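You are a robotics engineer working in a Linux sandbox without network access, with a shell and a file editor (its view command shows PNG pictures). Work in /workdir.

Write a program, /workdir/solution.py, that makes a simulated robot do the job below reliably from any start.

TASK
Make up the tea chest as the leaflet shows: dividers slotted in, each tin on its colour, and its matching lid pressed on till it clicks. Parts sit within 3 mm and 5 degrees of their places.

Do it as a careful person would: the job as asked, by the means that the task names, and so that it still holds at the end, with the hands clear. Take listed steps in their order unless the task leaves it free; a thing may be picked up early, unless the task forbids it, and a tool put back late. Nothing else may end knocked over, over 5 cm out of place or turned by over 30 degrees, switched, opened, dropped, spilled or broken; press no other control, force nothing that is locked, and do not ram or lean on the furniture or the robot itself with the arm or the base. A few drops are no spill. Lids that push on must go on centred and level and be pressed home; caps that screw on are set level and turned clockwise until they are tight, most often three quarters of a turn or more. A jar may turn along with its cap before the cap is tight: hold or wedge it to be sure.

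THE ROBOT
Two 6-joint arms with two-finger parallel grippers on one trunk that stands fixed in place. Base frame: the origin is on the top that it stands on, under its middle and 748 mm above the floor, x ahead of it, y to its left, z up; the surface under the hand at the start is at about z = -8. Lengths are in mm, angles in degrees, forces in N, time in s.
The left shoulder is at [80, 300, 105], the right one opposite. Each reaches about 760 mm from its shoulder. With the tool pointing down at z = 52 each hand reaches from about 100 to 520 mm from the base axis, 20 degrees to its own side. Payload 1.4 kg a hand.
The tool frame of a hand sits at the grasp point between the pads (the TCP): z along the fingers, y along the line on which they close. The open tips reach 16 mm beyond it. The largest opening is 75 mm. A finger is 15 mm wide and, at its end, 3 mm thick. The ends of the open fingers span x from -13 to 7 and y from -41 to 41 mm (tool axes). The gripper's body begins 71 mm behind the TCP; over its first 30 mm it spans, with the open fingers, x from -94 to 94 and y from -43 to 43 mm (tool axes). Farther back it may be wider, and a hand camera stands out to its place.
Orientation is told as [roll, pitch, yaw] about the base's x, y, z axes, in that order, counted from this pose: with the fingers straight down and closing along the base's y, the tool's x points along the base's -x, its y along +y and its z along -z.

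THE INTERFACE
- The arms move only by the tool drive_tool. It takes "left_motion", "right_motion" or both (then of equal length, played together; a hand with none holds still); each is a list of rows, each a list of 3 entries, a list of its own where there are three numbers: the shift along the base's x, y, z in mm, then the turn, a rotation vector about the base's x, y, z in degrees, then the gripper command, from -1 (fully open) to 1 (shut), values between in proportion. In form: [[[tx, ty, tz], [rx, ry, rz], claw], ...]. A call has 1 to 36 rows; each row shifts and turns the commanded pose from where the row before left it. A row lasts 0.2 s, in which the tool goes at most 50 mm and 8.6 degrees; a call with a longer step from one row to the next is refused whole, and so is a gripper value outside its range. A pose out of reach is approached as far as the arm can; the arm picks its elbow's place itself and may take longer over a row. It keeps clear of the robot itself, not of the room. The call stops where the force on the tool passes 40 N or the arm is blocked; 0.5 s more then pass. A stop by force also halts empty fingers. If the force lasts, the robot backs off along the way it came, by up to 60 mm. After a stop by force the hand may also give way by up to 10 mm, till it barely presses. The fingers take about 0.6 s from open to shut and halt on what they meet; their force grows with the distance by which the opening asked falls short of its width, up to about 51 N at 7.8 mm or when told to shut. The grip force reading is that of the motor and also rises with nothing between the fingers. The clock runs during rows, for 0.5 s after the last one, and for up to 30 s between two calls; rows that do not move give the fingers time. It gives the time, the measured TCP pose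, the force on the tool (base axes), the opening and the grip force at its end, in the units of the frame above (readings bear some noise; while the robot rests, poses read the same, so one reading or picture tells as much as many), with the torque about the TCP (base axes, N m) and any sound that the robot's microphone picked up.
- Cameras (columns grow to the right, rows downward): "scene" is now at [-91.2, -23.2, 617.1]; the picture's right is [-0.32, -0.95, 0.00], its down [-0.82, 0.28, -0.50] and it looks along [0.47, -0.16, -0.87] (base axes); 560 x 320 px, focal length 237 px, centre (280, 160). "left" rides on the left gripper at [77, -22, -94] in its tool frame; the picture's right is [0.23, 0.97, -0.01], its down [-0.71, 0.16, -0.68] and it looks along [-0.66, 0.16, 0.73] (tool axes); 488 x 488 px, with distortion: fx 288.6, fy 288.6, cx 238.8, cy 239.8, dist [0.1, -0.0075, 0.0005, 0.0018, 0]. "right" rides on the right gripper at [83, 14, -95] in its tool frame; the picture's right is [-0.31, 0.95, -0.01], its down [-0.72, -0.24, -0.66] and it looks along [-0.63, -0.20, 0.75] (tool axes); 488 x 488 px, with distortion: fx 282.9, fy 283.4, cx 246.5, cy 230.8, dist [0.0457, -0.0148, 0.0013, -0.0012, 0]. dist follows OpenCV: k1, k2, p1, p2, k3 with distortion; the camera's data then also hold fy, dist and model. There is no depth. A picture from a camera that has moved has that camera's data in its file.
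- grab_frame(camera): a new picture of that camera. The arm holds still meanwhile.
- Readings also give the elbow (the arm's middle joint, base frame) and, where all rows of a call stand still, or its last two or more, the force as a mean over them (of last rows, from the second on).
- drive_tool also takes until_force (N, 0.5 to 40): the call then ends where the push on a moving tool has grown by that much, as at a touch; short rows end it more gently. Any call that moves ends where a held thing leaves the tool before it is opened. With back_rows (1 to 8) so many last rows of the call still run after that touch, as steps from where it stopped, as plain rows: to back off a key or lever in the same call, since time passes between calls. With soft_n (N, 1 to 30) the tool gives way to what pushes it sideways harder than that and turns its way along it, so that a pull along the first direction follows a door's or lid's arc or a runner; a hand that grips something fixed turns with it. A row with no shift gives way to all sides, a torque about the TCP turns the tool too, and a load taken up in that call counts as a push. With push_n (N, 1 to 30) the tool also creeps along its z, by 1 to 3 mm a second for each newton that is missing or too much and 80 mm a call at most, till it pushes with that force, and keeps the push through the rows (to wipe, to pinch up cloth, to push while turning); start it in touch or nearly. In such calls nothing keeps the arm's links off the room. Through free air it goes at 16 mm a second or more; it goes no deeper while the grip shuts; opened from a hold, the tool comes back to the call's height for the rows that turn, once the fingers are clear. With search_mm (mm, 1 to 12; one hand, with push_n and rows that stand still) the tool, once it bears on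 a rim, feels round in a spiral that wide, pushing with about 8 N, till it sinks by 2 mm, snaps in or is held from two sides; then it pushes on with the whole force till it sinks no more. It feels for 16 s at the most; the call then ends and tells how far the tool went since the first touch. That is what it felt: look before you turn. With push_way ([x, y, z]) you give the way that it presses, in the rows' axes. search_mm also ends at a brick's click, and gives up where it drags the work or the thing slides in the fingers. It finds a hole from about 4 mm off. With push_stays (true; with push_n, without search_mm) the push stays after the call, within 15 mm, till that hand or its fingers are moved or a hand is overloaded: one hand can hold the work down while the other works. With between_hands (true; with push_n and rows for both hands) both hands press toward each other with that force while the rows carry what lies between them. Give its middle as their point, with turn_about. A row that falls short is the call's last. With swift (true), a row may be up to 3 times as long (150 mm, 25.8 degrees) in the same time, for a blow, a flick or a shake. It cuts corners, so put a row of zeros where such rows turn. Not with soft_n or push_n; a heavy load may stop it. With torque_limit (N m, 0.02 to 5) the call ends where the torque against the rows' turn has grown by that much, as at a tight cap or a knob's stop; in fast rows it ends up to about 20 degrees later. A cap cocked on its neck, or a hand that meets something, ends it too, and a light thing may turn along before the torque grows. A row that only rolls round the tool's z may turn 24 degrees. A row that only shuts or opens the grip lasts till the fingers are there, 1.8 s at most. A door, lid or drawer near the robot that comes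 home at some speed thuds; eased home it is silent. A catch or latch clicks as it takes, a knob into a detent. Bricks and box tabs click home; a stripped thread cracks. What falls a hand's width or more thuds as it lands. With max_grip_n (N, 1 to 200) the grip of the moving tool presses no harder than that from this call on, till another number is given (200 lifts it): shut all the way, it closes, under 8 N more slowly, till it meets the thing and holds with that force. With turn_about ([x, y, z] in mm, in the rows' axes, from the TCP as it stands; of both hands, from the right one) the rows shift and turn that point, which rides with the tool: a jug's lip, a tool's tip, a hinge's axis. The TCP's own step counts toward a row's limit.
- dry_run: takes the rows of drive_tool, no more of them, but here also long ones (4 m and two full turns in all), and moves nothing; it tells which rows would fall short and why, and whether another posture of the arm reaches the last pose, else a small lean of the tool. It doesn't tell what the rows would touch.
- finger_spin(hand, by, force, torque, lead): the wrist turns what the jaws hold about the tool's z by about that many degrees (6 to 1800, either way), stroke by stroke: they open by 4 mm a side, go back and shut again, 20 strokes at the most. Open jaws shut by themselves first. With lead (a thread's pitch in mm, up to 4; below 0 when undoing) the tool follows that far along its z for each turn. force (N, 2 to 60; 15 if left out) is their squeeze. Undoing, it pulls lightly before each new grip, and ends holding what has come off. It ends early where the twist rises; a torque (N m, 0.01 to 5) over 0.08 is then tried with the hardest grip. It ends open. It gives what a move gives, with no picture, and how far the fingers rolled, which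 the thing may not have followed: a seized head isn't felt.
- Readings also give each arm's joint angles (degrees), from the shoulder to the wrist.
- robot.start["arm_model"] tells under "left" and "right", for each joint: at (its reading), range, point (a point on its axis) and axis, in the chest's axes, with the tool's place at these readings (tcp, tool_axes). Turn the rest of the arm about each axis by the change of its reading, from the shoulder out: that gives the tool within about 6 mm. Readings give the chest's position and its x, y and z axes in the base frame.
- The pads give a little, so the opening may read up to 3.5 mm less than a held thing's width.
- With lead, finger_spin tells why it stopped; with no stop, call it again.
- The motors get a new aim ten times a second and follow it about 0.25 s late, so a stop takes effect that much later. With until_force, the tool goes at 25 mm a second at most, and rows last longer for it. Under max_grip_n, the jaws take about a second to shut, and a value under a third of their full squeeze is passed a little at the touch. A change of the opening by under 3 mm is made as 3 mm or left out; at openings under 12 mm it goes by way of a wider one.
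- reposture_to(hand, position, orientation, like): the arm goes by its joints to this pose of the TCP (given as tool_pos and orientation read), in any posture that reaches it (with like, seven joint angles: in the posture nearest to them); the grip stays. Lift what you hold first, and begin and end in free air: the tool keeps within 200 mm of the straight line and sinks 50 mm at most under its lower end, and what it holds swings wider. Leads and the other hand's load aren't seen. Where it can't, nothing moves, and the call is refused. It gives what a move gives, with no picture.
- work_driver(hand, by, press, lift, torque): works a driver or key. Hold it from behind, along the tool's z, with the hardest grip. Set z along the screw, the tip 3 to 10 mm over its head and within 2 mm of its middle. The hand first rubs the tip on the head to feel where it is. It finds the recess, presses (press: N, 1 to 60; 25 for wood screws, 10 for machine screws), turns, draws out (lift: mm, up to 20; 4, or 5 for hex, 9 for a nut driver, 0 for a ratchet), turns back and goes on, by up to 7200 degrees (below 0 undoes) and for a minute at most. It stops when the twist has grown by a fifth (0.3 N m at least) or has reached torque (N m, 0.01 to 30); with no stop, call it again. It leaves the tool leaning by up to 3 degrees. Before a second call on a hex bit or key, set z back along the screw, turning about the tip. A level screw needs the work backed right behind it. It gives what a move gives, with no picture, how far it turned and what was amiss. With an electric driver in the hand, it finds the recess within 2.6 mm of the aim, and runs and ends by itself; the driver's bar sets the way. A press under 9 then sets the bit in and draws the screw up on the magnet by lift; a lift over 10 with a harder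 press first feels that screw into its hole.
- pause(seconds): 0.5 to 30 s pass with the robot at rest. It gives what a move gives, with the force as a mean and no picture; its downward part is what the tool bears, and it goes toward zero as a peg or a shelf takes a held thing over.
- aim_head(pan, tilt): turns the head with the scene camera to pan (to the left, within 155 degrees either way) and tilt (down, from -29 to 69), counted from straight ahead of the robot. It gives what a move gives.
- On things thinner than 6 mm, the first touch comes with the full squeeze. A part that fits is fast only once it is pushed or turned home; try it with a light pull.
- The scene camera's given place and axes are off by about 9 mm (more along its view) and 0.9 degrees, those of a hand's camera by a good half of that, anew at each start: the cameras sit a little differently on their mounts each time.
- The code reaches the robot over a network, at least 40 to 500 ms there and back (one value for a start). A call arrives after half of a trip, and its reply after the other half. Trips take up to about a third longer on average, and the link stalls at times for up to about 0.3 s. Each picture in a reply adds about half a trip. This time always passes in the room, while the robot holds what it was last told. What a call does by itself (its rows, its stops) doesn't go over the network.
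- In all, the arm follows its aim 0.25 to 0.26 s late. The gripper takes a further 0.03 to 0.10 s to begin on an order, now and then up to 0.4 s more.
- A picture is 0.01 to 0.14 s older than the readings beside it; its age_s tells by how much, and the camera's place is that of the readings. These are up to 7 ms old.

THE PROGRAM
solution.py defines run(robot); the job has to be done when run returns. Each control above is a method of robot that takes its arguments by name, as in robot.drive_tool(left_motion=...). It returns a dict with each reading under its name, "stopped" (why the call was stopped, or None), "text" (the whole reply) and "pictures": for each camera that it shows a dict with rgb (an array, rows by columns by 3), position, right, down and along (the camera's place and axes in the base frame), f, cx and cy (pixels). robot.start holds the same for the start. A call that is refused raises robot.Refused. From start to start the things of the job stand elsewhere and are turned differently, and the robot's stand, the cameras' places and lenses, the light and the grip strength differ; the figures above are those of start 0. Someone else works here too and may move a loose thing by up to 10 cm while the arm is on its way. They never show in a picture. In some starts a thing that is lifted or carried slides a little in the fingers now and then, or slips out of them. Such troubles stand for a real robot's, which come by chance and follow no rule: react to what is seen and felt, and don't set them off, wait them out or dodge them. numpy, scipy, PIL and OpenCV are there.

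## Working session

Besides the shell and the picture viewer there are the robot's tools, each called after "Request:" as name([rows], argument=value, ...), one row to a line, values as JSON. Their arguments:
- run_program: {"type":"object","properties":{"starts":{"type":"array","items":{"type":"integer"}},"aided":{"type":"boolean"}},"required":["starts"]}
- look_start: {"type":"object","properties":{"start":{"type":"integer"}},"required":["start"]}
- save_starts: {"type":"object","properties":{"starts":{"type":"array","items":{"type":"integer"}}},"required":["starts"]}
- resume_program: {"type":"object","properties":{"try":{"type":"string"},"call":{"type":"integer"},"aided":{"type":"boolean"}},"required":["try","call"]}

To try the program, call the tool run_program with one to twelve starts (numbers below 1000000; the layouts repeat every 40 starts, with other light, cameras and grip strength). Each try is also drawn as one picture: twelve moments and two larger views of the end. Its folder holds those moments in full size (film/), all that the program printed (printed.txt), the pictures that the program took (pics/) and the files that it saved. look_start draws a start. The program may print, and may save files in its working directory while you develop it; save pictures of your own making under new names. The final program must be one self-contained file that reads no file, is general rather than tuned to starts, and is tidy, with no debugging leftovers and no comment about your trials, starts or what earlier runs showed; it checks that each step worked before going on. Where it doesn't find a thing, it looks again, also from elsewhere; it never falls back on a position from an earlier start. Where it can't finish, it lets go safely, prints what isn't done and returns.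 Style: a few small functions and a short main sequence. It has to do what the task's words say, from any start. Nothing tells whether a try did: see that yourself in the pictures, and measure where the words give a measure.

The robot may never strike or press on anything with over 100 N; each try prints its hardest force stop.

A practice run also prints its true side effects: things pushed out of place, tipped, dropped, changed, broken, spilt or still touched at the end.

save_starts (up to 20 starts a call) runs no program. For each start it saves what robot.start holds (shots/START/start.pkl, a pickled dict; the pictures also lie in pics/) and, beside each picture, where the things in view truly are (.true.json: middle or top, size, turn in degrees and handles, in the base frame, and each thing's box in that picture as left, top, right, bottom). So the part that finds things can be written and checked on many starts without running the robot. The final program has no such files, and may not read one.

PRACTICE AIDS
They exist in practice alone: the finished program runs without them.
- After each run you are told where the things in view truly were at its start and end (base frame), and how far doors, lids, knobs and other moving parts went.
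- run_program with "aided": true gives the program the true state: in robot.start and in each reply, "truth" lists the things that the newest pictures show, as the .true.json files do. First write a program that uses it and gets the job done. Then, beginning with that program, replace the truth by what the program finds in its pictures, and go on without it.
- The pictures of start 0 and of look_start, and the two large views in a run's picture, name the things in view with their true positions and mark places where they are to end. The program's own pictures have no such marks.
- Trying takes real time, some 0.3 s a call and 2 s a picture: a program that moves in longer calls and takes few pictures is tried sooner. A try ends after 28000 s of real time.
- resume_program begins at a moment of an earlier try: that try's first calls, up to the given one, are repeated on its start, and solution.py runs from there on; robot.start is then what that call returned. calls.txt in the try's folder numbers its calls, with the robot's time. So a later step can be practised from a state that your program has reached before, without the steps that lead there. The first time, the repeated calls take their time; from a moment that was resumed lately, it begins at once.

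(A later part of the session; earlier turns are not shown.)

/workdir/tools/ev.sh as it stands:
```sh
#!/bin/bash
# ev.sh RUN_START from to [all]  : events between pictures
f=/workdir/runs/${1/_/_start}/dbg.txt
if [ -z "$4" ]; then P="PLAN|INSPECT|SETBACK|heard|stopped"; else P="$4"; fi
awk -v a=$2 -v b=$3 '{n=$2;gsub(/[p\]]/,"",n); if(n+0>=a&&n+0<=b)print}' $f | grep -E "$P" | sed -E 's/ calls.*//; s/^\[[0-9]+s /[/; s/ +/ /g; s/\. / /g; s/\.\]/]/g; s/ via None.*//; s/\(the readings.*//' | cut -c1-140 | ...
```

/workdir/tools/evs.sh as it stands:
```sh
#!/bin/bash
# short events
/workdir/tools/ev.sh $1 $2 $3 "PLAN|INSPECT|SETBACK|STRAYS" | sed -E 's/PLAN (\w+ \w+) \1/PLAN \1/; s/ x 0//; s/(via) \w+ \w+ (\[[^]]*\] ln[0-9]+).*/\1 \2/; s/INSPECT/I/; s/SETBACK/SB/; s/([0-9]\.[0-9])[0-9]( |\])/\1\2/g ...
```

```bash
cd /workdir/src; sed -n 62,108p s6_room.py; cat s4_find.py
```

```text
        return fixtures(self.chest) + self.chest.solids([block((-900, -900, -99), (900, 900, 62))])

    def travel(self, arm, goal):
        """Takes the arm to the goal joints through free air."""
        def hoisted(q, rise, pull):
            tool = arm.tool_at(q)
            inward = unit((arm_base(arm.hand) - tool[:3, 3]) * [1, 1, 0])
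            lifted = frame(max(self.chest.pose[2, 3] + rise - tool[2, 3], 0) * UP + pull * inward) @ tool
            return np.clip(arm.joints_for(lifted), JOINT_LOW + 5 * DEGREE, JOINT_HIGH - 5 * DEGREE)
        routes, gaps = [], []
        for pull, rise in itertools.product((0, 50, -60, 110), (105, 140, 170, 200)):
            routes.append([hoisted(q, rise, pull) for q in (arm.q, goal)])
            gaps.append(arm_gap(arm, np.linspace(*routes[-1], 16), self.skyline()).min())
            if gaps[-1] > 18:
                break
        arm.glide(routes[int(np.argmax(gaps))] + [goal], 20.0 if arm.held else 30.0)

    def park(self, arm):
        swing = rz(SIDE[arm.hand] * PARKING_SWING)
        self.travel(arm, arm.joints_for(frame(arm_base(arm.hand) + swing @ [210, 0, 45], swing @ DOWN)))

    def use(self, arm):
        """Gives this arm the room over the table."""
        if arm is not self.busy:
            other = self.arms[1 - self.arms.index(arm)]
            if other is not self.busy:
                other.wake()
            self.park(other)
            arm.wake()
            self.busy = arm

    def outlooks(self, arm):
        """Joints with which the hand is safely over the table, and the poses that its camera then has."""
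        low, high = np.array([[-110, -35, 20, 130, -45, -105], [110, 60, 140, 195, 45, 105]]) * DEGREE
        q = RANDOM.uniform(low, high, (40000, 6))
        q[:, 3] -= q[:, 1] + q[:, 2]
        x, y, z = self.chest.local(arm.tool_at(q)[:, :3, 3]).T
        q = q[(joint_margin(q) > 7 * DEGREE) & (np.abs(x + 100) < 280) & (np.abs(y) < 520) & (z > 110) & (z < 210)]
        q = q[(arm_gap(arm, q, self.skyline(), 45.0) > 35) & (keep_out_gap(arm, q, arm.opening) > 20)]
        return q, arm.tool_at(q) @ arm.mount

    def sight_chest(self, view, shift=2.0, degrees=0.35, screens=(), rounds=3):
        """The chest where this picture shows it, going by its own edges and those of its finished dividers."""
        rigid = [self.chest] + [seat.thing for seat in self.seats if seat.done and seat.kind in DIVIDER_HALF]
        edges = [thing.edges(view.eye, solids_of(other for other in [self.chest] + self.parts() if other is not thing) + list(screens))
                 for thing in rigid]
        edges = carried(undo(self.chest.pose), np.vstack(edges[:1] + [some[::3] for some in edges[1:]]))
from s3_parts import *  #DEV


# ---------------------------------------------------------------- finding things

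COLOURS = ["red", "orange", "yellow", "green", "blue", "purple", "white", "black"]
# Chroma and brightness of these paints on the side of a standing tin; see tint.
PAINTS = [0.65, 0.68, 0.76, 0.36, 0.45, 0.28, 0.05, 0.02] * np.exp(1j * np.radians([3, 29, 49, 120, -147, -76, 40, 40]))
SHADES = np.array([-0.88, -0.68, -0.53, -0.97, -0.85, -0.75, -0.2, -1.15])
WOOD_HUE = 39 * DEGREE


def find_chest(view):
    """Searches the head camera's picture for the pale floor within dark walls, then fits the chest's edges."""
    solids = SHAPES["chest"][0]
    floor = lattice([-5, 15, 48], np.linspace(-100, 100, 15), [0])
    groups = [(floor, 1.0)] + [(oblong(INNER_X + out, INNER_Y + out, z, 12.0)[:, :3], light) for out, z, light in
                               ((3.5, 32, 0.1), (0, 18, 0.0), (7, 16, 0.0), (18, -5, 0.5), (45, -5, 0.6))]
    pattern = np.vstack([np.c_[points, np.full(len(points), light)] for points, light in groups])
    pattern = pattern[~hidden(np.array([-490.0, 0, 610]), pattern[:, :3], solids, -0.1)]
    places, yaws = lattice(np.arange(250, 600, 7), np.arange(-420, 421, 7), [10]), np.arange(-50, 51, 5) * DEGREE
    brightness, matches = cv2.GaussianBlur(view.lab[..., 0], (0, 0), 1.0), []
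    for yaw in yaws:
        seen = sample(brightness, view.project(places[:, None] + pattern[:, :3] @ rz(yaw).T))
        matches.append(unit(seen - seen.mean(1, keepdims=True)) @ unit(pattern[:, 3] - pattern[:, 3].mean()))
    best_yaw, best_place = np.unravel_index(np.argmax(matches), np.shape(matches))
    chest = Thing("chest", frame(places[best_place], rz(yaws[best_yaw])))
    along_view = np.r_[25 * unit(chest.middle - view.eye), 0, 0, 0]
    return chest.fitted(view, np.c_[doubt_of(4, np.array([0.7, 0.7, 2])), along_view])


def board_margin(local):
    """How far points in the chest's frame lie inside the edge of the board."""
    return (BOARD_HALF - np.abs(local[..., :2] - [BOARD_X, 0])).min(-1)


def on_ground(chest, local):
    return chest.at(np.concatenate([local[..., :2], np.where(board_margin(local) > 0, BOARD, TABLE)[..., None]], -1))


def board_grey(view, chest):
    """The colour in which this camera renders the grey board."""
    points = chest.at(lattice(np.arange(-195, 95, 10), np.r_[-350:-130:10, 135:350:10], [BOARD]))
    return np.median(sample(view.rgb, view.project(points[view.shows(points)])), 0)


def tint(view, rgb):
    """Chroma, as a complex number, and brightness of colours in this view, both relative to the board."""
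    red, green, blue = np.moveaxis(np.log((rgb / view.grey + 0.08) / 1.08), -1, 0)
    return red - (green + blue) / 2 + 0.866j * (green - blue), (red + green + blue) / 3


def tin_band(tin, eye, heights):
    """Points on the side of the tin that faces the eye: a row for each height."""
    local = tin.local(eye)
    around = rz(np.arctan2(local[1], local[0]) + np.linspace(-1, 1, 9))[..., 0] * TIN_RADIUS
    return tin.at(around + np.multiply.outer(heights, UP)[:, None])


def colour_misfits(view, points, vividness=1.3, light=0.65):
    """How badly the points match each of COLOURS; paint that faces up looks more vivid and lighter than PAINTS."""
    chroma, brightness = tint(view, sample(view.rgb, view.project(points)))
    size = np.abs(PAINTS) * vividness
    error = (np.median(chroma.real) + 1j * np.median(chroma.imag)) * np.exp(-1j * np.angle(PAINTS)) - size
    errors = error.real / (0.05 + 0.25 * size), error.imag / (0.05 + 0.04 * size), (np.median(brightness) - SHADES - light) / 0.3
    return 3 * np.log1p(np.square(errors).sum(0) / 6)


def read_colour(view, thing, screens=()):
    """Adds what this picture tells of the thing's colour. Seen at a grazing angle, the paint fades."""
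    along = unit(thing.local(view.eye) - HEIGHT[thing.kind] / 2 * UP)[2]
    if thing.kind == "tin":
        points = tin_band(thing, view.eye, np.array([7, 39, 41.5, 44])).reshape(-1, 3)
        fade, upward = np.clip(4 * abs(along) - 3, 0, 1) ** 1.5, 0.6 * np.sin(lean(thing.pose))
    else:
        points = thing.at(lattice(*[np.linspace(-11, 11, 4)] * 2, [LID_HEIGHT * (along > 0)]))
        fade, upward = np.clip(1.2 - 2 * abs(along), 0, 1), 1.0
    shown = view.shows(points) & ~hidden(view.eye, points, screens, 1.5)
    if thing.kind in ROUND and shown.sum() > 5:
        weight = (1.02 - fade) ** 2 * shown.mean() * 250 / length(view.eye - thing.middle)
        misfits = colour_misfits(view, points[shown], (1 - 0.66 * fade) * (1 + 0.35 * upward), 0.45 * fade + 0.65 * upward)
        thing.readings = thing.readings + np.r_[misfits, 1] * weight


def flipped(thing):
    return thing.posed(thing.pose @ frame(thing.height * UP, rx(np.pi)))


def paint_match(view, tin):
    """How much more the colour changes at the ends of the tin's painted body than from one end of it to the other."""
    lab = sample(view.lab, view.project(tin_band(tin, view.eye, np.array([-2.5, 2.5, TIN_BODY - 2.5, TIN_BODY + 3]))))
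    foot, body, neck = np.median(length(np.diff(lab, axis=0)), 1)
    return (neck + 0.3 * min(foot, neck)) / (body + 3)


def both_ways_round(view, tin):
    """A lying tin with its neck at either end, shifted along itself till its body covers the paint."""
    ways = [max((way.posed(way.pose @ frame(shift * UP)) for shift in np.arange(-12, 13, 1.5)),
                key=lambda guess: paint_match(view, guess)) for way in (tin, flipped(tin))]
    return [way for way in ways if paint_match(view, way) > 1.2]


def stencil(kind):
    """Outline samples of a part about its middle, as seen from the side of +x, +y and +z."""
    top = HEIGHT[kind] / 2
    if kind in ROUND:
        radius = ROUND[kind][0]
        foot = ring(-top * UP, radius, 20)
        edges = [ring(top * UP, radius - 1.5 * (kind == "tin"), 20), foot[foot[:, 0] > 0]]
        return np.vstack(edges + [line((0, y, -top), (0, y, top), 7.0) for y in (radius, -radius)])
    end, half = DIVIDER_HALF[kind], DIVIDER_THICK / 2
    edges = [line((-end, -s * half, s * top), (end, -s * half, s * top), end / 6.5) for s in (1, -1)]
    return np.vstack(edges + [line((s * end, -s * half, -top), (s * end, -s * half, top), 6.0) for s in (1, -1)])


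def ways_to_rest(kind):
    """The heights that the middle of a loose part may have, each with the axes that go with it."""
    count = {"lid": 10, "tin": 14, "short": 24, "long": 48}[kind]
    yaws = rz(np.arange(count) * np.pi / count)
    return [(HEIGHT[kind] / 2, yaws[:1] if kind in ROUND else yaws), (Thing(kind, None).width / 2, yaws @ rx(np.pi / 2))]


def ways_to_lean(kind):
    """The same for a round part that may lean any way."""
    return [(0.43 * HEIGHT[kind], rz(np.linspace(0, 2 * np.pi, int(24 * np.sin(tilt)) + 1, endpoint=False)) @ ry(tilt))
            for tilt in np.arange(0, 91, 15) * DEGREE]


class Finder:
    """Searches one picture for parts."""

    def __init__(self, view):
        self.view = view
        lab = cv2.GaussianBlur(view.lab, (0, 0), 0.8)
        du, dv = (cv2.Sobel(lab, cv2.CV_32F, *order, scale=1 / 8) for order in ((1, 0), (0, 1)))
        tensor = cv2.GaussianBlur(np.dstack([(du * du).sum(2), (du * dv).sum(2), (dv * dv).sum(2)]), (0, 0), 1.3)
        self.contrast = np.dstack([tensor / (tensor[..., :1] + tensor[..., 2:] + 1.3 ** 2), view.usable])
        self.busy = cv2.blur(self.contrast[..., 0] + self.contrast[..., 2], (75, 75))
        chroma, brightness = tint(view, cv2.GaussianBlur(view.rgb, (0, 0), 1.0))
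        chroma = chroma * np.exp(-1j * WOOD_HUE)
        brown = np.abs(chroma.imag) < 0.04 + 0.22 * chroma.real
        self.wood = cv2.dilate(np.float32(brown & (chroma.real > 0.25)), np.ones((3, 3)))
        self.tea = np.float32(brown & (np.abs(chroma.real - 0.3) < 0.2) & (brightness < -0.2))

    def outline_scores(self, kind, places, axes):
        """How well the edges of a part with these axes match the picture if its middle is at each of the places."""
        edges, eye = STENCILS[kind], (self.view.eye - places) @ axes
        if kind in ROUND:
            facing = axes @ rz(np.arctan2(eye[:, 1], eye[:, 0])) * np.c_[np.ones((len(eye), 2)), np.sign(eye[:, 2])][:, None]
        else:
            facing = axes * np.sign(eye)[:, None]
        pixels, ahead = (self.view.project(places[:, None] + Thing.scale * local @ facing.transpose(0, 2, 1))
                         for local in (edges[:, :3], edges[:, :3] + edges[:, 3:6]))
        u, v = np.moveaxis(unit(ahead - pixels), -1, 0)
        uu, uv, vv, usable = np.moveaxis(sample(self.contrast, pixels), -1, 0)
        across = uu * v * v - 2 * uv * u * v + vv * u * u
        return ((1.5 * across - 0.5 * (uu + vv)) * usable + 0.3 * (1 - usable)).mean(1)

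    def material(self, kind, places, axes):
        """The share of a divider that looks like wood, of a tin's mouth that looks like tea, or of a lid that doesn't."""
        if kind in DIVIDER_HALF:
            image, points = self.wood, lattice(np.linspace(-0.92, 0.92, 12) * DIVIDER_HALF[kind], [0], [-8, 12])
        elif kind == "tin" and axes[2, 2] > 0.7:
            image, points = self.tea, ring((TIN_HEIGHT / 2 - 2) * UP, 9, 6)[:, :3]
        elif kind == "lid":
            image, points = 1 - self.tea, ring(0 * UP, 9, 6)[:, :3]
        else:
            return np.ones(len(places))
        pixels = self.view.project(places[:, None] + Thing.scale * points @ axes.T)
        return np.maximum(sample(image, pixels), 0.7 * (1 - sample(self.view.usable, pixels))).mean(1)

    def guesses(self, kind, ground, ways, count):
        """The best matches for one kind of part that rests in one of these ways on any of the ground points."""
        found = []
        for height, turns in ways:
            places = ground + height * Thing.scale * UP
            places = places[self.view.shows(places)]
            places = places[sample(self.busy if kind in ROUND else self.wood, self.view.project(places)) > 0.08]
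            for axes in turns:
                likely = places[self.material(kind, places, axes) > 0.7]
                if len(likely):
                    scores = self.outline_scores(kind, likely, axes)
                    found += [(score, place, axes) for score, place in zip(scores[scores > 0.5], likely[scores > 0.5])]
        kept = []
        for score, place, axes in sorted(found, key=lambda match: -match[0])[:600]:
            if not any(length(place - other.middle) < 22 and abs(axes[2, 2] - other.pose[2, 2]) < 0.3 for other in kept):
                kept.append(Thing(kind, frame(place - axes[:, 2] * HEIGHT[kind] * Thing.scale / 2, axes), score))
        return kept[:count]


STENCILS = {kind: stencil(kind) for kind in ("long", "short", "tin", "lid")}


def second_opinion(view, thing, found, doubt, screens, margin=0.07):
    """What was found, unless a fit of the thing within this wider doubt matches clearly better."""
    if found.score < 0.9 - margin:
        other = thing.fitted(view, doubt, screens, 6)
        if other.score > found.score + margin:
            return other
    return found


def resting_fit(view, thing, shift, screens=(), may_lean=True):
    """Fits a part that rests on something level or leans on an edge."""
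    level, leaning = (doubt_of(np.array([shift, shift, rise]), np.array([tilt, tilt, 4]), thing.pose[:3, 3] - thing.middle)
                      for rise, tilt in ((0.5, 0.3), (1.5, 9)))
    found = thing.fitted(view, level, screens, 2)
    return second_opinion(view, thing, found, leaning, screens) if may_lean else found


def upright_fit(view, thing, shift, screens):
    """Fits a level part whose height is known. Its apparent size is not trusted, since blur changes it."""
    ray = unit(thing.at(HEIGHT[thing.kind] * UP) - view.eye)
    found = thing.fitted(view, np.c_[doubt_of(np.array([shift, shift, 0.03]), 0.03), np.r_[shift * ray, 0, 0, 0]], screens)
    return found.posed(frame(ray * (thing.pose - found.pose)[2, 3] / ray[2]) @ found.pose)


def runs_on(view, divider):
    """Whether the long edges of a supposed divider go on past one of its ends."""
    end, half = DIVIDER_HALF[divider.kind], DIVIDER_THICK / 2
    upper = sorted(lattice([0], [-half, half], [0, DIVIDER_HEIGHT]), key=lambda corner: -divider.at(corner)[2])[:2]
    for side in (1, -1):
        edges = np.vstack([line(divider.at(c + [side * (end + 6), 0, 0]), divider.at(c + [side * (end + 20), 0, 0])) for c in upper])
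        if edge_peaks(view, edges, 1)[1].max(1).mean() > 0.62:
            return True
    return False


def telling(thing, eyes):
    """From which of the eyes the thing shows enough of its shape to be told from others."""
    way = np.abs(unit(thing.local(eyes) - HEIGHT[thing.kind] / 2 * UP))
    if thing.kind == "tin":
        return (way[..., 2] > 0.22) & (way[..., 2] < 0.97)
    return way[..., 2] > 0.45 if thing.kind == "lid" else way[..., 1] > 0.15


def well_seen(view, thing):
    """Whether the thing lies within the picture and shows from a telling side."""
    share = view.shows(thing.cloud()).mean()
    if thing.kind in ROUND:
        return share > 0.9 and telling(thing, view.eye)
    ends = thing.at(lattice([-1.03, 1.03], [0], [0.2, 0.9]) * [DIVIDER_HALF[thing.kind], 0, DIVIDER_HEIGHT])
    return share > 0.7 and view.shows(ends).all() and telling(thing, view.eye)


def fixtures(chest):
    """Solids for the leaflet, with room to spare above its foot, for the arms' feet and for the head's pole."""
    sheet = Thing("chest", chest.pose @ frame((136, 0, TABLE), ry(30 * DEGREE)))
    leaflet = sheet.solids([block((0, -222, -10), (9, 222, 70)), block((-17, -222, 70), (9, 222, 310))])
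    feet = [solid for y in (300, -300) for solid in (block((14, y - 110, -30), (98, y + 110, 20)), drum(52, -30, 150, 60, y))]
    return leaflet + feet + [drum(52, -30, 25), drum(32, -30, 600, -8)]
```

```bash
cd /workdir/src; cat s2_vis.py; cat ed.py replay.py
```

```text
from s1_geo import *  #DEV


# ---------------------------------------------------------------- pictures and edge models

class View:
    """A picture without lens distortion, with the pose of its camera and a mask of the usable pixels."""

    def __init__(self, picture):
        self.focal = np.array([picture["f"], picture.get("fy", picture["f"])])
        self.centre = np.array([picture["cx"], picture["cy"]]) - 0.5
        lens = np.array([[self.focal[0], 0, self.centre[0]], [0, self.focal[1], self.centre[1]], [0, 0, 1]])
        rows, columns = picture["rgb"].shape[:2]
        u, v = cv2.initUndistortRectifyMap(lens, np.array(picture.get("dist", np.zeros(5)), float), None, lens,
                                           (columns, rows), cv2.CV_32FC1)
        self.rgb = cv2.remap(np.float32(picture["rgb"]) / 255, u, v, cv2.INTER_CUBIC,
                             borderMode=cv2.BORDER_REPLICATE).clip(0, 1)
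        self.lab = cv2.GaussianBlur(cv2.cvtColor(self.rgb, cv2.COLOR_RGB2Lab), (0, 0), 0.6)
        self.usable = np.float32((u > 2) & (v > 2) & (u < columns - 3) & (v < rows - 3))
        axes = np.array([picture["right"], picture["down"], picture["along"]]).T
        self.pose = frame(picture["position"], turn(rotvec(axes)))

    @property
    def eye(self):
        return self.pose[:3, 3]

    def project(self, points):
        local = (points - self.eye) @ self.pose[:3, :3]
        return local[..., :2] / np.maximum(local[..., 2:], 1.0) * self.focal + self.centre

    def shows(self, points):
        return sample(self.usable, self.project(points)) > 0.99

    def hull(self, points):
        """A mask of the pixels that the convex hull of the points covers."""
        corners = cv2.convexHull(np.int32(self.project(points).clip(-9999, 9999).round()))
        return cv2.fillConvexPoly(np.zeros(self.usable.shape, np.uint8), corners, 1)

    def without(self, solids):
        """A copy of the view in which the pixels that show these solids are not usable."""
        pixels = lattice(np.arange(0, self.usable.shape[1], 4), np.arange(0, self.usable.shape[0], 4)) + 1.5
        far = move(self.pose, 900 * np.c_[(pixels - self.centre) / self.focal, np.ones(len(pixels))])
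        covered = np.uint8(hidden(self.eye, far, solids)).reshape(-1, (self.usable.shape[1] + 3) // 4)
        twin = copy.copy(self)
        twin.usable = self.usable * (1 - cv2.resize(covered, self.usable.shape[::-1], interpolation=cv2.INTER_NEAREST))
        return twin

    def mask_own_hand(self, tool, opening):
        sections = [[(x, opening / 2 + y, z) for x in (back, FINGER_FRONT) for y in (0, thickness)]
                    for z, back, thickness in np.vstack([FINGER, [-85, -95, 27]])]
        parts = [np.array(a + b) * [1, side, 1] for a, b in zip(sections, sections[1:]) for side in (1, -1)]
        parts.append(np.array(list(itertools.product((-95, 6), (-55, 55), (-66, -140)))))
        covered = np.max([self.hull(move(tool, part)) for part in parts], 0)
        self.usable *= 1 - cv2.dilate(covered, np.ones((7, 7), np.uint8))


def sample(image, pixels):
    """Bilinear values of the image at pixels[..., (column, row)]; zero outside."""
    flat = np.float32(np.clip(pixels, -9, 9999)).reshape(-1, 2)
    padded = np.resize(flat, (len(flat) // 1024 + 1, 1024, 2))
    values = cv2.remap(image, padded, None, cv2.INTER_LINEAR).reshape((-1,) + image.shape[2:])
    return values[:len(flat)].reshape(np.shape(pixels)[:-1] + image.shape[2:])


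def line(start, end, step=2.0, sign=0):
    """Edge samples are rows of point, tangent and sign: 1 or -1 if it is brighter or darker on its right, else 0."""
    start, way = np.array(start, float), np.subtract(end, start)
    count = max(1, int(length(way) / step))
    return np.hstack([start + np.outer((np.arange(count) + 0.5) / count, way), np.tile([*unit(way), sign], (count, 1))])


def loop(corners, step=2.0, sign=0):
    return np.vstack([line(a, b, step, sign) for a, b in zip(corners, np.roll(corners, -1, 0))])


def oblong(half_x, half_y, z, step=3.0, x=0.0, sign=0):
    return loop([(x + a * half_x, b * half_y, z) for a, b in ((1, 1), (-1, 1), (-1, -1), (1, -1))], step, sign)


def ring(centre, radius, count=56, sign=0):
    angle = np.arange(count) * 2 * np.pi / count
    cos, sin, zero = np.cos(angle), np.sin(angle), np.zeros(count)
    return np.c_[centre + radius * np.c_[cos, sin, zero], -sin, cos, zero, zero + sign]


def flanks(eye, radius, low, high):
    """The two straight edges that a cylinder about z shows to the eye."""
    bearing, spread = np.arctan2(eye[1], eye[0]), np.arccos(radius / max(length(eye[:2]), radius))
    return np.vstack([line(rz(a) @ [radius, 0, low], rz(a) @ [radius, 0, high]) for a in (bearing + spread, bearing - spread)])


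def carried(pose, edges):
    return np.hstack([move(pose, edges[:, :3]), edges[:, 3:6] @ pose[:3, :3].T, edges[:, 6:]])


def finger_edges(opening):
    """The outline of both fingers as their camera sees it, in the tool frame."""
    path = np.array([[-50.7, 2.2, -35], [-29.6, 1, -10], [-4.9, -0.3, 16], [6.3, -0.3, 16],
                     [6.3, 2.9, 15.6], [6.3, 7.5, -10.4], [6.6, 23.7, -50]]) + [0, opening / 2, -2.3]
    return np.vstack([line(a * [1, side, 1], b * [1, side, 1]) for side in (1, -1) for a, b in zip(path, path[1:])])


def edge_normals(view, edges):
    along = unit(view.project(edges[:, :3] + 0.1 * edges[:, 3:6]) - view.project(edges[:, :3]))
    return np.c_[-along[:, 1], along[:, 0]]


def edge_peaks(view, edges, reach):
    """Looks across each edge sample, half a pixel at a time: places and strengths of the colour steps."""
    normal = edge_normals(view, edges)[:, None]
    steps = np.arange(-2 * reach - 2, 2 * reach + 3) / 2
    across = view.project(edges[:, :3])[:, None] + steps[:, None] * normal
    profile = sum(sample(view.lab, across + normal[..., ::-1] * [k, -k]) for k in (-1.2, 0.0, 1.2)) / 3
    change = profile[:, 2:] - profile[:, :-2]
    slope = length(change) * (change[..., 0] * edges[:, 6:] >= 0)
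    before, here, after = slope[:, :-2], slope[:, 1:-1], slope[:, 2:]
    usable = sample(view.usable, across[:, 2:-2]) > 0.99
    strength = here ** 2 / (here ** 2 + 2.0 ** 2) * ((here > before) & (here >= after) & usable)
    place = steps[2:-2] + np.clip(0.25 * (after - before) / np.maximum(2 * here - before - after, 1e-6), -0.25, 0.25)
    return place, strength, usable


def edge_shifts(view, edges, pivot):
    """How far each edge sample moves across itself, in pixels, for a twist about the pivot."""
    points, normal = edges[:, :3], edge_normals(view, edges)
    moved = view.project(points[:, None] + 0.1 * np.eye(3)) - view.project(points)[:, None]
    shift = (moved * normal[:, None]).sum(2) / 0.1
    return np.hstack([shift, np.cross(points - pivot, shift)])


def best_guess(view, edges, shifts, state, extent):
    """Searches about the state, this many standard deviations wide, for the best match of all edges at once."""
    spread = extent * length(shifts)
    reach = int(np.clip(3 * np.percentile(spread, 80), 5, 70))
    _, strength, usable = edge_peaks(view, edges, reach)
    guesses = RANDOM.normal(size=(2500, len(state))) * np.linspace(0, 1.4, 2500)[:, None] ** 0.6 * extent
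    for width in np.geomspace(np.clip(np.median(spread) / 3, 1.0, 5.0), 0.9, 6):
        kernel = np.exp(-0.5 * (np.arange(-int(5 * width), int(5 * width) + 1) / 2 / width) ** 2)
        padded = np.pad(strength ** (2 * width), ((0, 0), (len(kernel) // 2,) * 2))
        table = np.max([k * padded[:, i:i + strength.shape[1]] for i, k in enumerate(kernel)], 0)
        table = np.pad((table - table.mean(1, keepdims=True)) * usable, ((0, 0), (1, 1)))
        cells = np.clip(2 * (guesses @ shifts.T + reach) + 1.5, 0, table.shape[1] - 1).astype(int)
        score = table[np.arange(len(edges)), cells].mean(1) - 0.004 * ((state + guesses) ** 2).sum(1)
        best = guesses[np.argsort(-score)[:40]]
        blur = np.linalg.cholesky(undo(shifts.T @ shifts / len(edges) / (0.6 * width) ** 2 + 3 * np.eye(len(state))))
        guesses = np.vstack([best, np.repeat(best, 25, 0) + RANDOM.normal(size=(1000, len(state))) @ blur.T])
    return state + best[0]


def refine(view, outline, pose, doubt, state):
    """Draws the model's edges to the nearest ones in the picture; gives the state and the share of edges found."""
    for width in (1.8, 1.3, 1.0, 0.8, 0.7):
        now = nudged(pose, doubt @ state)
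        edges = outline(now)
        edges = edges[view.shows(edges[:, :3])]
        if len(edges) < 12:
            return state, 0.0
        place, strength, _ = edge_peaks(view, edges, int(2.5 * width) + 1)
        pull = strength * np.exp(-0.5 * (place / width) ** 2)
        error, weight = place[np.arange(len(edges)), pull.argmax(1)], pull.max(1)
        shifts = edge_shifts(view, edges, now[:3, 3]) @ doubt
        weighted = shifts.T * weight / width ** 2
        state = state + np.linalg.solve(weighted @ shifts + np.eye(len(state)), weighted @ error - state)
    return state, weight.mean() - 0.002 * state @ state


def fit(view, outline, pose, doubt, rounds=3, enough=0.75):
    """Moves a model till its edges lie on those in the picture; gives its pose and the share of edges found.

    outline(pose) gives the visible edge samples. The columns of doubt are twists of one standard deviation."""
    best, share = np.zeros(doubt.shape[1]), 0.0
    for attempt in range(rounds):
        state = best * (attempt % 4 != 3)
        now = nudged(pose, doubt @ state)
        edges = outline(now)
        edges = edges[(np.abs(view.project(edges[:, :3]) - view.centre) < view.centre + 20).all(1)]
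        if len(edges) < 12 or (attempt > 1 and share > enough):
            break
        edges = edges[::len(edges) // 350 + 1]
        state = best_guess(view, edges, edge_shifts(view, edges, now[:3, 3]) @ doubt, state, (1.0, 0.4, 0.7, 1.3)[attempt % 4])
        best, share = max((best, share), refine(view, outline, pose, doubt, state), key=lambda result: result[1])
    return nudged(pose, doubt @ best), share


def doubt_of(shift, degrees, lever=np.zeros(3), axes=np.eye(3)):
    """Twists for unknown shifts along the axes and turns about them; lever leads from the pivot to the model."""
    twists = np.kron(np.eye(2), axes)
    twists[:3, 3:] = np.cross(axes.T, lever).T
    return twists * np.r_[np.ones(3) * shift, np.ones(3) * degrees * DEGREE]
def rep(f,*pairs):
    s=open(f).read()
    for a,b in zip(pairs[::2],pairs[1::2]):
        assert s.count(a)==1,(f,s.count(a),a)
        s=s.replace(a,b)
    open(f,'w').write(s)
def fn(f,name,new):
    """replace top-level def or method by name"""
    import re
    L=open(f).read().split('\n');I=[i for i,l in enumerate(L) if re.match(r'\s*def '+name+r'\(',l)];assert len(I)==1,(name,I);i=I[0]
    ind=len(L[i])-len(L[i].lstrip());j=i+1
    while j<len(L) and (not L[j].strip() or len(L[j])-len(L[j].lstrip())>ind): j+=1
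    while not L[j-1].strip(): j-=1
    if not new.strip():
        while j<len(L)-1 and not L[j].strip(): j+=1
    open(f,'w').write('\n'.join(L[:i]+(new.strip('\n').split('\n') if new.strip() else [])+L[j:]))
from dev import *
from s8_job import *
def bench_at(run,n):
    v=load_view(run,n);i=v.info;b=Bench.__new__(Bench);b.chest=Thing('chest',i['chest']);b.seats=leaflet_steps([0,4,2,7,5,6,3,1])
    P=[Thing(*p[:3]) for p in i['parts']]
    for p,x in zip(P,i['parts']): p.sure=True;p.readings=np.r_[x[3],1]
    b.loose=P[:i['nloose']];b.places=np.zeros((1,3));b.interest=np.zeros(1)
    for p in P[i['nloose']:]:
        s=min((s for s in b.seats if s.kind==p.kind),key=lambda s:length(s.goal(b.chest).middle-p.middle));s.thing=p;s.done=True
    b.arms=[]
    for h in SIDE:
        L=[l for l in log(run) if l[0]=='look' and l[2]==h];j=min(L[7:] or L,key=lambda l:abs(l[1]-n))[3]
        a=Arm.__new__(Arm);a.hand=h;a.motors=j['motors'];a.bias=j['q']-j['motors'];a.base=j['tool']@undo(forward(h,j['q'])[0]);a.mount=j['mount'];a.opening=j['opening'];a.dead_ends=[];a.held=None;b.arms.append(a)
        if h==v.hand: b.busy=a
    return b,v
def fits(run,n): return [Thing(l[2],l[4],l[5]) for l in log(run) if l[0]=='fit' and l[1]==n]
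```

```bash
cd /workdir/src; cat drop.py; ../tools/evs.sh 021_21 0 420 | head -150
```

```text
from dbg import *  #DEV
LIMIT[:]=[5200,45];DROPPED=set()
@wrap(None,'line_up')
def _drop(f,b,arm,seat,*a):
    k=b.seats.index(seat)
    if seat not in DROPPED and k in(4,6,7,9,10,13,18):
        DROPPED.add(seat);g=np.random.default_rng(int(abs(b.chest.pose[1,3])*10)+k);d=np.r_[g.uniform(-22,22,2),0]
        arm.slide(frame(d)@arm.tool);arm.set_jaws(62);arm.slide(raised(arm.tool,45));arm.set_jaws(0);say('PLAN DROP',seat.name,d.round());raise Setback('dropped on purpose')
    return f(b,arm,seat,*a)
[p29] PLAN long divider long [ 351 -201 22] ln0 s0.8 right tilt -7 x -29
[p36] I long divider [-0.2 -0.3 -0 ] ln0.0 s0.8 
[p36] PLAN short divider short [ 383 -349 23] ln0 s0.7 right tilt 12 x -23
[p43] I short divider [ 0.0 0.5 -0 ] ln0.0 s0.8 
[p43] PLAN short divider short [ 309 -226 22] ln0 s0.8 right tilt 12 x -23
[p50] I short divider [-0.4 0.3 -0 ] ln0.0 s0.8 
[p50] PLAN short divider short [ 236 -104 23] ln0 s0.7 right tilt 12 x -23
[p57] I short divider [ 0.0 0.2 -0 ] ln0.0 s0.9 
[p57] PLAN red tin [ 97 -60 15] ln90 s0.7 m2.1 right tilt -90 via [ 293 -488 15] ln90
[p59] SB stopped in row 7 held thing left the tool; the commanded pose is now the measured one
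[p61] SB no grip leads to the seat
[p61] PLAN blue tin [346 -18 32] ln1 s0.7 m1.1 right tilt 17
[p70] I blue tin [-3.3 2.5 -0 ] ln0.0 s0.7 
[p70] PLAN blue tin [ 491 -150 39] ln0 s0.7 m1.2 right tilt 17
[p80] I blue tin [-0.2 -0.3 -0 ] ln0.0 s0.7 
[p80] PLAN yellow tin [292 -40 32] ln1 s0.8 right tilt 17
[p83] SB stopped in row 24 held thing left the tool; the commanded pose is now the measured one
[p91] STRAYS yellow tin | [117 5 10] ln88 s0.7 n1 c0.0 
[p91] PLAN yellow tin [555 -74 20] ln88 s0.7 right tilt -90 via [262 -0 25] ln90
[p94] PLAN yellow tin [263 -0 25] ln90 s0.6 right tilt -35
[p97] PLAN DROP yellow tin [20 13 0]
[p97] SB dropped on purpose
[p105] STRAYS yellow tin | [57 36 64] ln10 s0.8 n1 c1.8 
[p105] PLAN yellow tin [486 -78 75] ln10 s0.8 right tilt 27
[p113] I yellow tin [-0.4 -0.0 -0 ] ln0.0 s0.8 
[p113] PLAN black tin [329 81 32] ln1 s0.8 right tilt 17
[p116] PLAN DROP black tin [ 13 -13 0]
[p116] SB dropped on purpose
[p124] STRAYS black tin | [28 92 43] ln52 s0.7 n1 c1.7 
[p124] PLAN black tin [431 -45 54] ln52 s0.7 left tilt -25
[p132] I black tin [ 0.7 -5.5 -0 ] ln0.0 s0.8 
[p132] PLAN black tin [438 -54 39] ln0 s0.8 right tilt 17
[p140] I black tin [-1.4 -0.9 -0 ] ln0.0 s0.7 
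[p140] PLAN purple tin [271 230 23] ln1 s0.8 left tilt 0 via [241 59 33] ln0
[p143] PLAN purple tin [241 58 33] ln0 s0.6 right tilt 12
[p152] I purple tin [-1.6 1.2 -0 ] ln0.0 s0.6 
[p152] PLAN purple tin [ 472 -232 39] ln0 s0.6 right tilt 12
[p161] I purple tin [-1.5 1.5 -0 ] ln0.0 s0.7 
[p161] PLAN purple tin [ 472 -231 39] ln0 s0.7 right tilt 12
[p171] I purple tin [-0.7 0.4 -0 ] ln0.0 s0.7 
[p171] PLAN white tin [174 -1 33] ln1 s0.8 right tilt 12
[p174] PLAN DROP white tin [ 3 -9 0]
[p174] SB dropped on purpose
[p175] SB it is not in its seat
[p183] STRAYS white tin | [-33 -24 45] ln49 s0.8 n1 c0.0 
[p183] PLAN white tin [ 438 -179 56] ln49 s0.8 right tilt 22
[p195] I white tin [-1.3 1.1 -0 ] ln0.0 s0.7 
[p195] PLAN green tin [180 177 24] ln4 s0.8 right tilt 12
[p196] SB there is no room for the hand
[p196] PLAN green tin [180 175 25] ln2 s0.8 right tilt 17
[p198] SB stopped in row 10 held thing left the tool; the commanded pose is now the measured one
[p206] STRAYS green tin | [ 7 92 78] ln90 s0.6 n0 c5.6 
[p206] SB it has not been found
[p214] STRAYS green tin | [ 30 -84 28] ln91 s0.6 n1 c8.2 
[p214] SB it has not been found
[p222] STRAYS green tin | [28 85 29] ln0 s0.6 n1 c0.0 
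[p222] PLAN green tin [434 -51 39] ln0 s0.6 right tilt 17
[p224] SB stopped in row 6 held thing left the tool; the commanded pose is now the measured one
[p232] STRAYS green tin | [-30 -83 30] ln3 s0.8 n1 c0.0 
[p232] PLAN green tin [ 472 -231 40] ln3 s0.8 right tilt 12
[p235] PLAN DROP green tin [-16 -8 0]
[p235] SB dropped on purpose
[p236] SB it is not in its seat
[p244] STRAYS green tin | [-31 -28 29] ln1 s0.7 n1 c0.0 
[p244] PLAN green tin [ 442 -182 39] ln1 s0.7 right tilt 12
[p252] SB stopped in row 9 force on the tool passed its limit at 40 N 
[p252] PLAN green tin [ 291 -486 22] ln0 s0.4 right tilt -7
[p261] SB it does not sit well in the fingers
[p261] PLAN green tin [ 289 -483 22] ln0 s0.7 m1.0 right tilt -7
[p262] SB it is no longer where it was
[p263] PLAN green tin white tin [ 272 -517 14] ln90 s0.7 right tilt -45
[p274] I green tin [ 0.4 -0.9 -0 ] ln0.0 s0.7 
[p274] PLAN orange tin [354 211 36] ln1 s0.8 left tilt 22
[p286] I orange tin [-1.8 1.3 -0 ] ln0.0 s0.8 
[p286] PLAN orange tin [381 -80 39] ln0 s0.8 right tilt 12
[p297] I orange tin [ 0.0 -1.4 -0 ] ln0.0 s0.7 
[p297] PLAN blue lid [ 485 -596 2] ln2 s0.8 right tilt 22
[p300] PLAN DROP blue lid [-18 -18 0]
[p300] SB dropped on purpose
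[p308] STRAYS blue lid | [ 120 -106 9] ln51 s0.8 n1 c2.5 
[p308] PLAN blue lid [385 -82 57] ln10 s0.7 right tilt 17
[p310] SB it is no longer where it was
[p318] STRAYS blue lid | [ 29 -64 17] ln72 s0.7 n1 c0.0 
[p318] SB no grip leads to the seat
[p318] PLAN yellow lid [ 506 -413 9] ln1 s0.9 right tilt -15
[p356] SB it catches on the mouth of its seat
[p356] PLAN yellow lid [ 293 -488 -1] ln0 s0.8 right tilt -15
[p386] SB it catches on the mouth of its seat
[p386] PLAN yellow lid [ 292 -487 -1] ln0 s0.8 m1.1 right tilt -15
[p420] SB it catches on the mouth of its seat
[p420] PLAN yellow lid [ 293 -489 -1] ln0 s0.8 m1.3 right tilt -15
```

```bash
cd /workdir/src; ../tools/ev.sh 021_31 86 93 "call|PLAN|SETBACK" | cut -c1-300; grep -n "out of reach" ../runs/021_start31/dbg.txt | head -2 | cut -c1-500
```

```text
[p86] INSPECT red tin [-0.92 0.45 -0 ] ln0.0 s0.78 
[p86] PLAN blue tin blue tin [129 359 38] ln1 s0.76 left tilt -7 x 0
[p88] call 329 drive_tool ["left hand out of reach, approached as far as the arm can: row 1 (row 1: the arm would meet the robot's body; sho
[p88] SETBACK a pose was out of reach
[p88] PLAN blue tin blue tin [127 359 42] ln1 s0.76 left tilt -7 x 0
[p89] call 336 drive_tool ["left hand out of reach, approached as far as the arm can: row 4 (row 4: the arm would meet the robot's body; sho
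[p89] SETBACK a pose was out of reach
[p89] PLAN blue tin blue tin [127 360 41] ln1 s0.76 left tilt -7 x 0
[p90] call 344 drive_tool ["left hand out of reach, approached as far as the arm can: row 5 (row 5: the arm would meet the robot's body; sho
[p90] SETBACK a pose was out of reach
[p90] PLAN blue tin blue tin [128 359 42] ln1 s0.76 left tilt -7 x 0
[p92] call 361 drive_tool ["left hand out of reach, approached as far as the arm can: row 3 (row 3: the arm would meet the robot's body; sho
[p92] SETBACK a pose was out of reach
[p92] PLAN yellow tin yellow tin [375 421 38] ln0 s0.79 left tilt 6 x 0
256:[784s p88] call 329 drive_tool ["left hand out of reach, approached as far as the arm can: row 1 (row 1: the arm would meet the robot's body; short by 3.0 mm and 1.0 degrees)"]
257:[785s p88] SETBACK a pose was out of reach
```

```bash
cd /workdir/src; export OMP_NUM_THREADS=1; cat slips.py; cat where.py; cat dev.py; python slips.py 021 2>&1 | tail -30
```

```text
from dev import *
import sys,re
for d in sorted(sum((glob.glob(f'../runs/{a}_start*') for a in sys.argv[1:]),[])):
    run=d.split('/')[-1];X=open(d+'/dbg.txt').read().split('\n')
    for k,x in enumerate(X):
        if 'SETBACK' in x and 'left the tool' in x:
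            n=int(re.search(r'p(\d+)\]',x)[1]);P=[j for j in range(k) if 'PLAN' in X[j]];name=X[P[-1]].split('PLAN ')[1].split()[:2];L=log(run)
            i=[l for l in L if l[0]=='look' and l[1]==n][0][3];C=undo(i['chest'])
            seq=[y.split(']')[1].split()[0] for y in X[P[-1]+1:k-1]];seq=seq[len(seq)-seq[::-1].index('set_jaws'):]
            T=[(l[2],t) for l in L if l[0]=='truth' for t in l[1] if t['name'].startswith(name[0]) and kind_of(t)==name[1]]
            f=lambda m,t:f"p{m} {(move(C,t['centre'])/i['scale']).round()} t{t['tilt']}"
            print(run,x.split()[0],f'p{n} pick{len(P)}',*name,x.split('stopped in ')[1][:7],len(seq),seq[-1:],'|',*[f(*a) for a in [a for a in T if a[0]<=n][-1:]],'->',*[f(*a) for a in [a for a in T if a[0]>n][:1]])
    LOGS.clear()
# where.py run 'name' from to [count] : pictures that show the true thing
from replay import *
import sys
run=sys.argv[1].replace('_','_start');a,z=int(sys.argv[3]),int(sys.argv[4]);T=[(l[2],t) for l in log(run) if l[0]=='truth' for t in l[1] if t['name']==sys.argv[2]];ims=[];C=[]
for l in log(run):
    if l[0]=='look' and a<=l[1]<=z:
        t=min(T,key=lambda x:abs(x[0]-l[1]))[1];c=move(undo(l[3]['pose']),t['centre'])
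        if c[2]>0 and np.abs(c[:2]/c[2]).max()<.75: C.append((length(c),l[1],t))
for d,n,t in sorted(C,key=lambda c:c[0]):
    b,v=bench_at(run,n)
    if v.shows(np.array([t['centre']]))[0] and len(ims)<int((sys.argv[5:] or [5])[0]):
        if not ims: print(t,b.chest.local(t['centre']))
        ims.append(draw(v,[o.edges(v.eye)[::3] for o in b.loose if length(o.middle-t['centre'])<90],box=(v.project(np.array(t['centre'])),283*75/d),size=300,text=f'{n} d{d:.0f}'))
grid(ims,5)
from s3_parts import *
from plot import *
import pickle,glob
np.set_printoptions(precision=2,suppress=True,linewidth=200)
def draw(view,edgesets,sc=1.5,flip=True,text='',box=None,size=None):
    im=(255*view.rgb[...,::-1]**0.75).astype(np.uint8)
    b=cv2.morphologyEx(np.uint8(view.usable>0.5),cv2.MORPH_GRADIENT,np.ones((2,2)))>0; im[b]=(im[b]*.5+[127,0,0])
    o=np.zeros(2)
    if box is not None:
        c,h=box; h=int(h); o=np.round(np.array(c)-h).astype(int); sc=size/(2*h)
        im=cv2.warpAffine(im,np.float32([[1,0,-o[0]],[0,1,-o[1]]]),(2*h,2*h)); im=cv2.resize(im,(size,size),interpolation=cv2.INTER_CUBIC)
    else: im=cv2.resize(im,None,fx=sc,fy=sc,interpolation=cv2.INTER_CUBIC)
    for k,e in enumerate(edgesets):
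        if len(e)==0: continue
        for p in ((view.project(e[:,:3])-o+.5)*sc-.5).clip(-99,9999): cv2.circle(im,(int(p[0]*8),int(p[1]*8)),5,[(0,255,0),(0,0,255),(255,255,0),(255,0,255)][k%4],-1,cv2.LINE_AA,3)
    if flip: im=np.ascontiguousarray(im[::-1,::-1])
    for i,t in enumerate(text.split('\n')): cv2.putText(im,t,(4,14+15*i),0,.45,(0,255,255),1,cv2.LINE_AA)
    return im

import json
def truth(s):
    T={}
    for f in glob.glob(f'/workdir/shots/{s}/pics/*.true.json'):
        for t in json.load(open(f))['things']: T[(t['name'],tuple(t['centre']))]=t
    return list(T.values())

from PIL import Image
def load_view(run,n):
    d=f'/workdir/runs/{run}';L=LOGS.setdefault(run,None) or pickle.load(open(d+'/log.pkl','rb'));LOGS[run]=L
    _,_,h,i=[l for l in L if l[0]=='look' and l[1]==n][0]
    f=sorted(glob.glob(d+'/pics/*_*.png'),key=lambda x:int(x.split('/')[-1].split('_')[0]));f=[x for x in f if not x.split('/')[-1].startswith('000')][n-1]
    p=json.load(open(f[:-4]+'.json'));p['rgb']=np.array(Image.open(f).convert('RGB'));v=View(p);v.pose=i['pose'];v.grey=i['grey'];v.info=i;v.hand=h
    Thing.scale=i['scale'];v.mask_own_hand(i['tool'],i['opening']);return v
LOGS={}
def log(run):
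    if not LOGS.get(run): LOGS[run]=pickle.load(open(f'/workdir/runs/{run}/log.pkl','rb'))
    return LOGS[run]
KIND={'long divider':'long','short divider':'short'}
def kind_of(t): return KIND.get(t['name']) or ('lid' if t['name'].endswith('tin lid') else 'tin' if t['name'].endswith('tea tin') else None)
def truth_at(run,n):
    return [t for l in log(run) if l[0]=='truth' and l[2]==n for t in l[1] if kind_of(t)]
021_start21 [444s p59 pick5 red tin row 7 ( 0 [] | p59 [-258.  246.    2.] t90 -> p60 [-249.  272.    2.] t90
021_start21 [631s p83 pick8 yellow tin row 24  2 ['fit'] | p83 [-87. 164.  70.] t1 -> p84 [111.   8.  10.] t90
021_start21 [1730s p198 pick25 green tin row 10  1 ['call'] | p198 [-73. 397.  10.] t0 -> p199 [-826. 1448. -713.] t90
021_start21 [2056s p224 pick26 green tin row 6 ( 0 [] | p224 [-826. 1448. -713.] t90 -> p225 [-826. 1448. -713.] t90
021_start29 [882s p94 pick10 yellow tin row 7 ( 0 [] | p94 [-93. 323.  22.] t0 -> p95 [-93. 324.  22.] t0
021_start29 [2427s p240 pick30 green tin row 10  2 ['fit'] | p236 [-20.  26.  45.] t61 -> p252 [-22.  25.  45.] t59
021_start29 [2469s p243 pick31 green tin row 10  0 [] | p236 [-20.  26.  45.] t61 -> p252 [-22.  25.  45.] t59
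```

```bash
cd /workdir/src; ../tools/evs.sh 021_28 0 900 | grep -E "lid|SB" | grep -nE "yellow|orange|SB" | head -50; grep STOCK ../runs/021_start28/dbg.txt | head -1 | tr ',' '\n' | grep -E "lid|MISS" | cut -c1-90
```

```text
1:[p54] SB dropped on purpose
2:[p81] SB dropped on purpose
3:[p93] SB from close by, it is not the part that is wanted
4:[p121] SB dropped on purpose
5:[p223] SB dropped on purpose
6:[p224] SB it is not in its seat
7:[p258] SB dropped on purpose
14:[p329] SB dropped on purpose
18:[p347] PLAN yellow lid [ 310 -278 18] ln1 s0.9 m1.5 right tilt 0 via [167 48 7] ln0
19:[p350] PLAN yellow lid [167 47 7] ln0 s0.7 m1.8 left tilt 17
20:[p352] SB it is no longer where it was
21:[p352] PLAN yellow lid [ 164 -384 8] ln1 s0.9 m2.4 right tilt 0 via [167 48 7] ln0
22:[p355] PLAN yellow lid [167 49 7] ln0 s0.8 m3.4 left tilt 17
23:[p365] I yellow lid [-1.9 -0.2 -0 ] ln0.0 s0.8 clicked
24:[p365] PLAN yellow lid [446 61 71] ln0 s0.8 m3.0 left tilt 17
25:[p370] I yellow lid [-2.0 -0.0 -0 ] ln0.0 s0.8 clicked
26:[p370] PLAN yellow lid [446 61 71] ln0 s0.8 m2.9 left tilt 17
27:[p375] I yellow lid [-1.2 -0.1 -0 ] ln0.0 s0.8 clicked
41:[p433] SB dropped on purpose
49:[p471] STRAYS orange lid | [103 234 2] ln43 s0.6 n0 c1.3 
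50:[p471] PLAN orange lid [399 126 66] ln4 s0.5 left tilt 12
51:[p478] I orange lid [-6.4 3.0 -0 ] ln0.0 s0.4 
52:[p478] PLAN orange lid [394 130 71] ln0 s0.4 m1.9 left tilt 6
53:[p480] SB the fingers did not get it
54:[p480] PLAN orange lid [392 133 71] ln0 s0.4 m2.8 left tilt 6
55:[p482] SB the fingers did not get it
56:[p482] PLAN orange lid [394 136 71] ln0 s0.4 m3.1 left tilt 6
57:[p483] SB it is no longer where it was
58:[p491] STRAYS orange lid | [ 95 148 16] ln55 s0.8 n1 c2.9 
59:[p491] PLAN orange lid [ 515 -130 25] ln54 s0.8 right tilt 90 via [ 354 -237 33] ln90
 'purple lid [ 326. -146.   17.] ln1 s0.91'
 'green lid [ 300. -214.   16.] ln0 s0.91 m1.4'
 'red lid [ 480. -285.    8.] ln20 s0.91 m2.9'
 'yellow lid [ 306. -275.   17.] ln0 s0.90 m2.0'
 'black lid [ 250. -349.    8.] ln0 s0.89'
 'yellow lid [ 160. -380.    7.] ln0 s0.89 m2.5'
 'blue lid [ 202. -176.   17.] ln0 s0.85'
 'white lid [ 428. -381.    7.] ln0 s0.84'
 'short [232. -72.  30.] ln0 s0.73'] MISSING []
```

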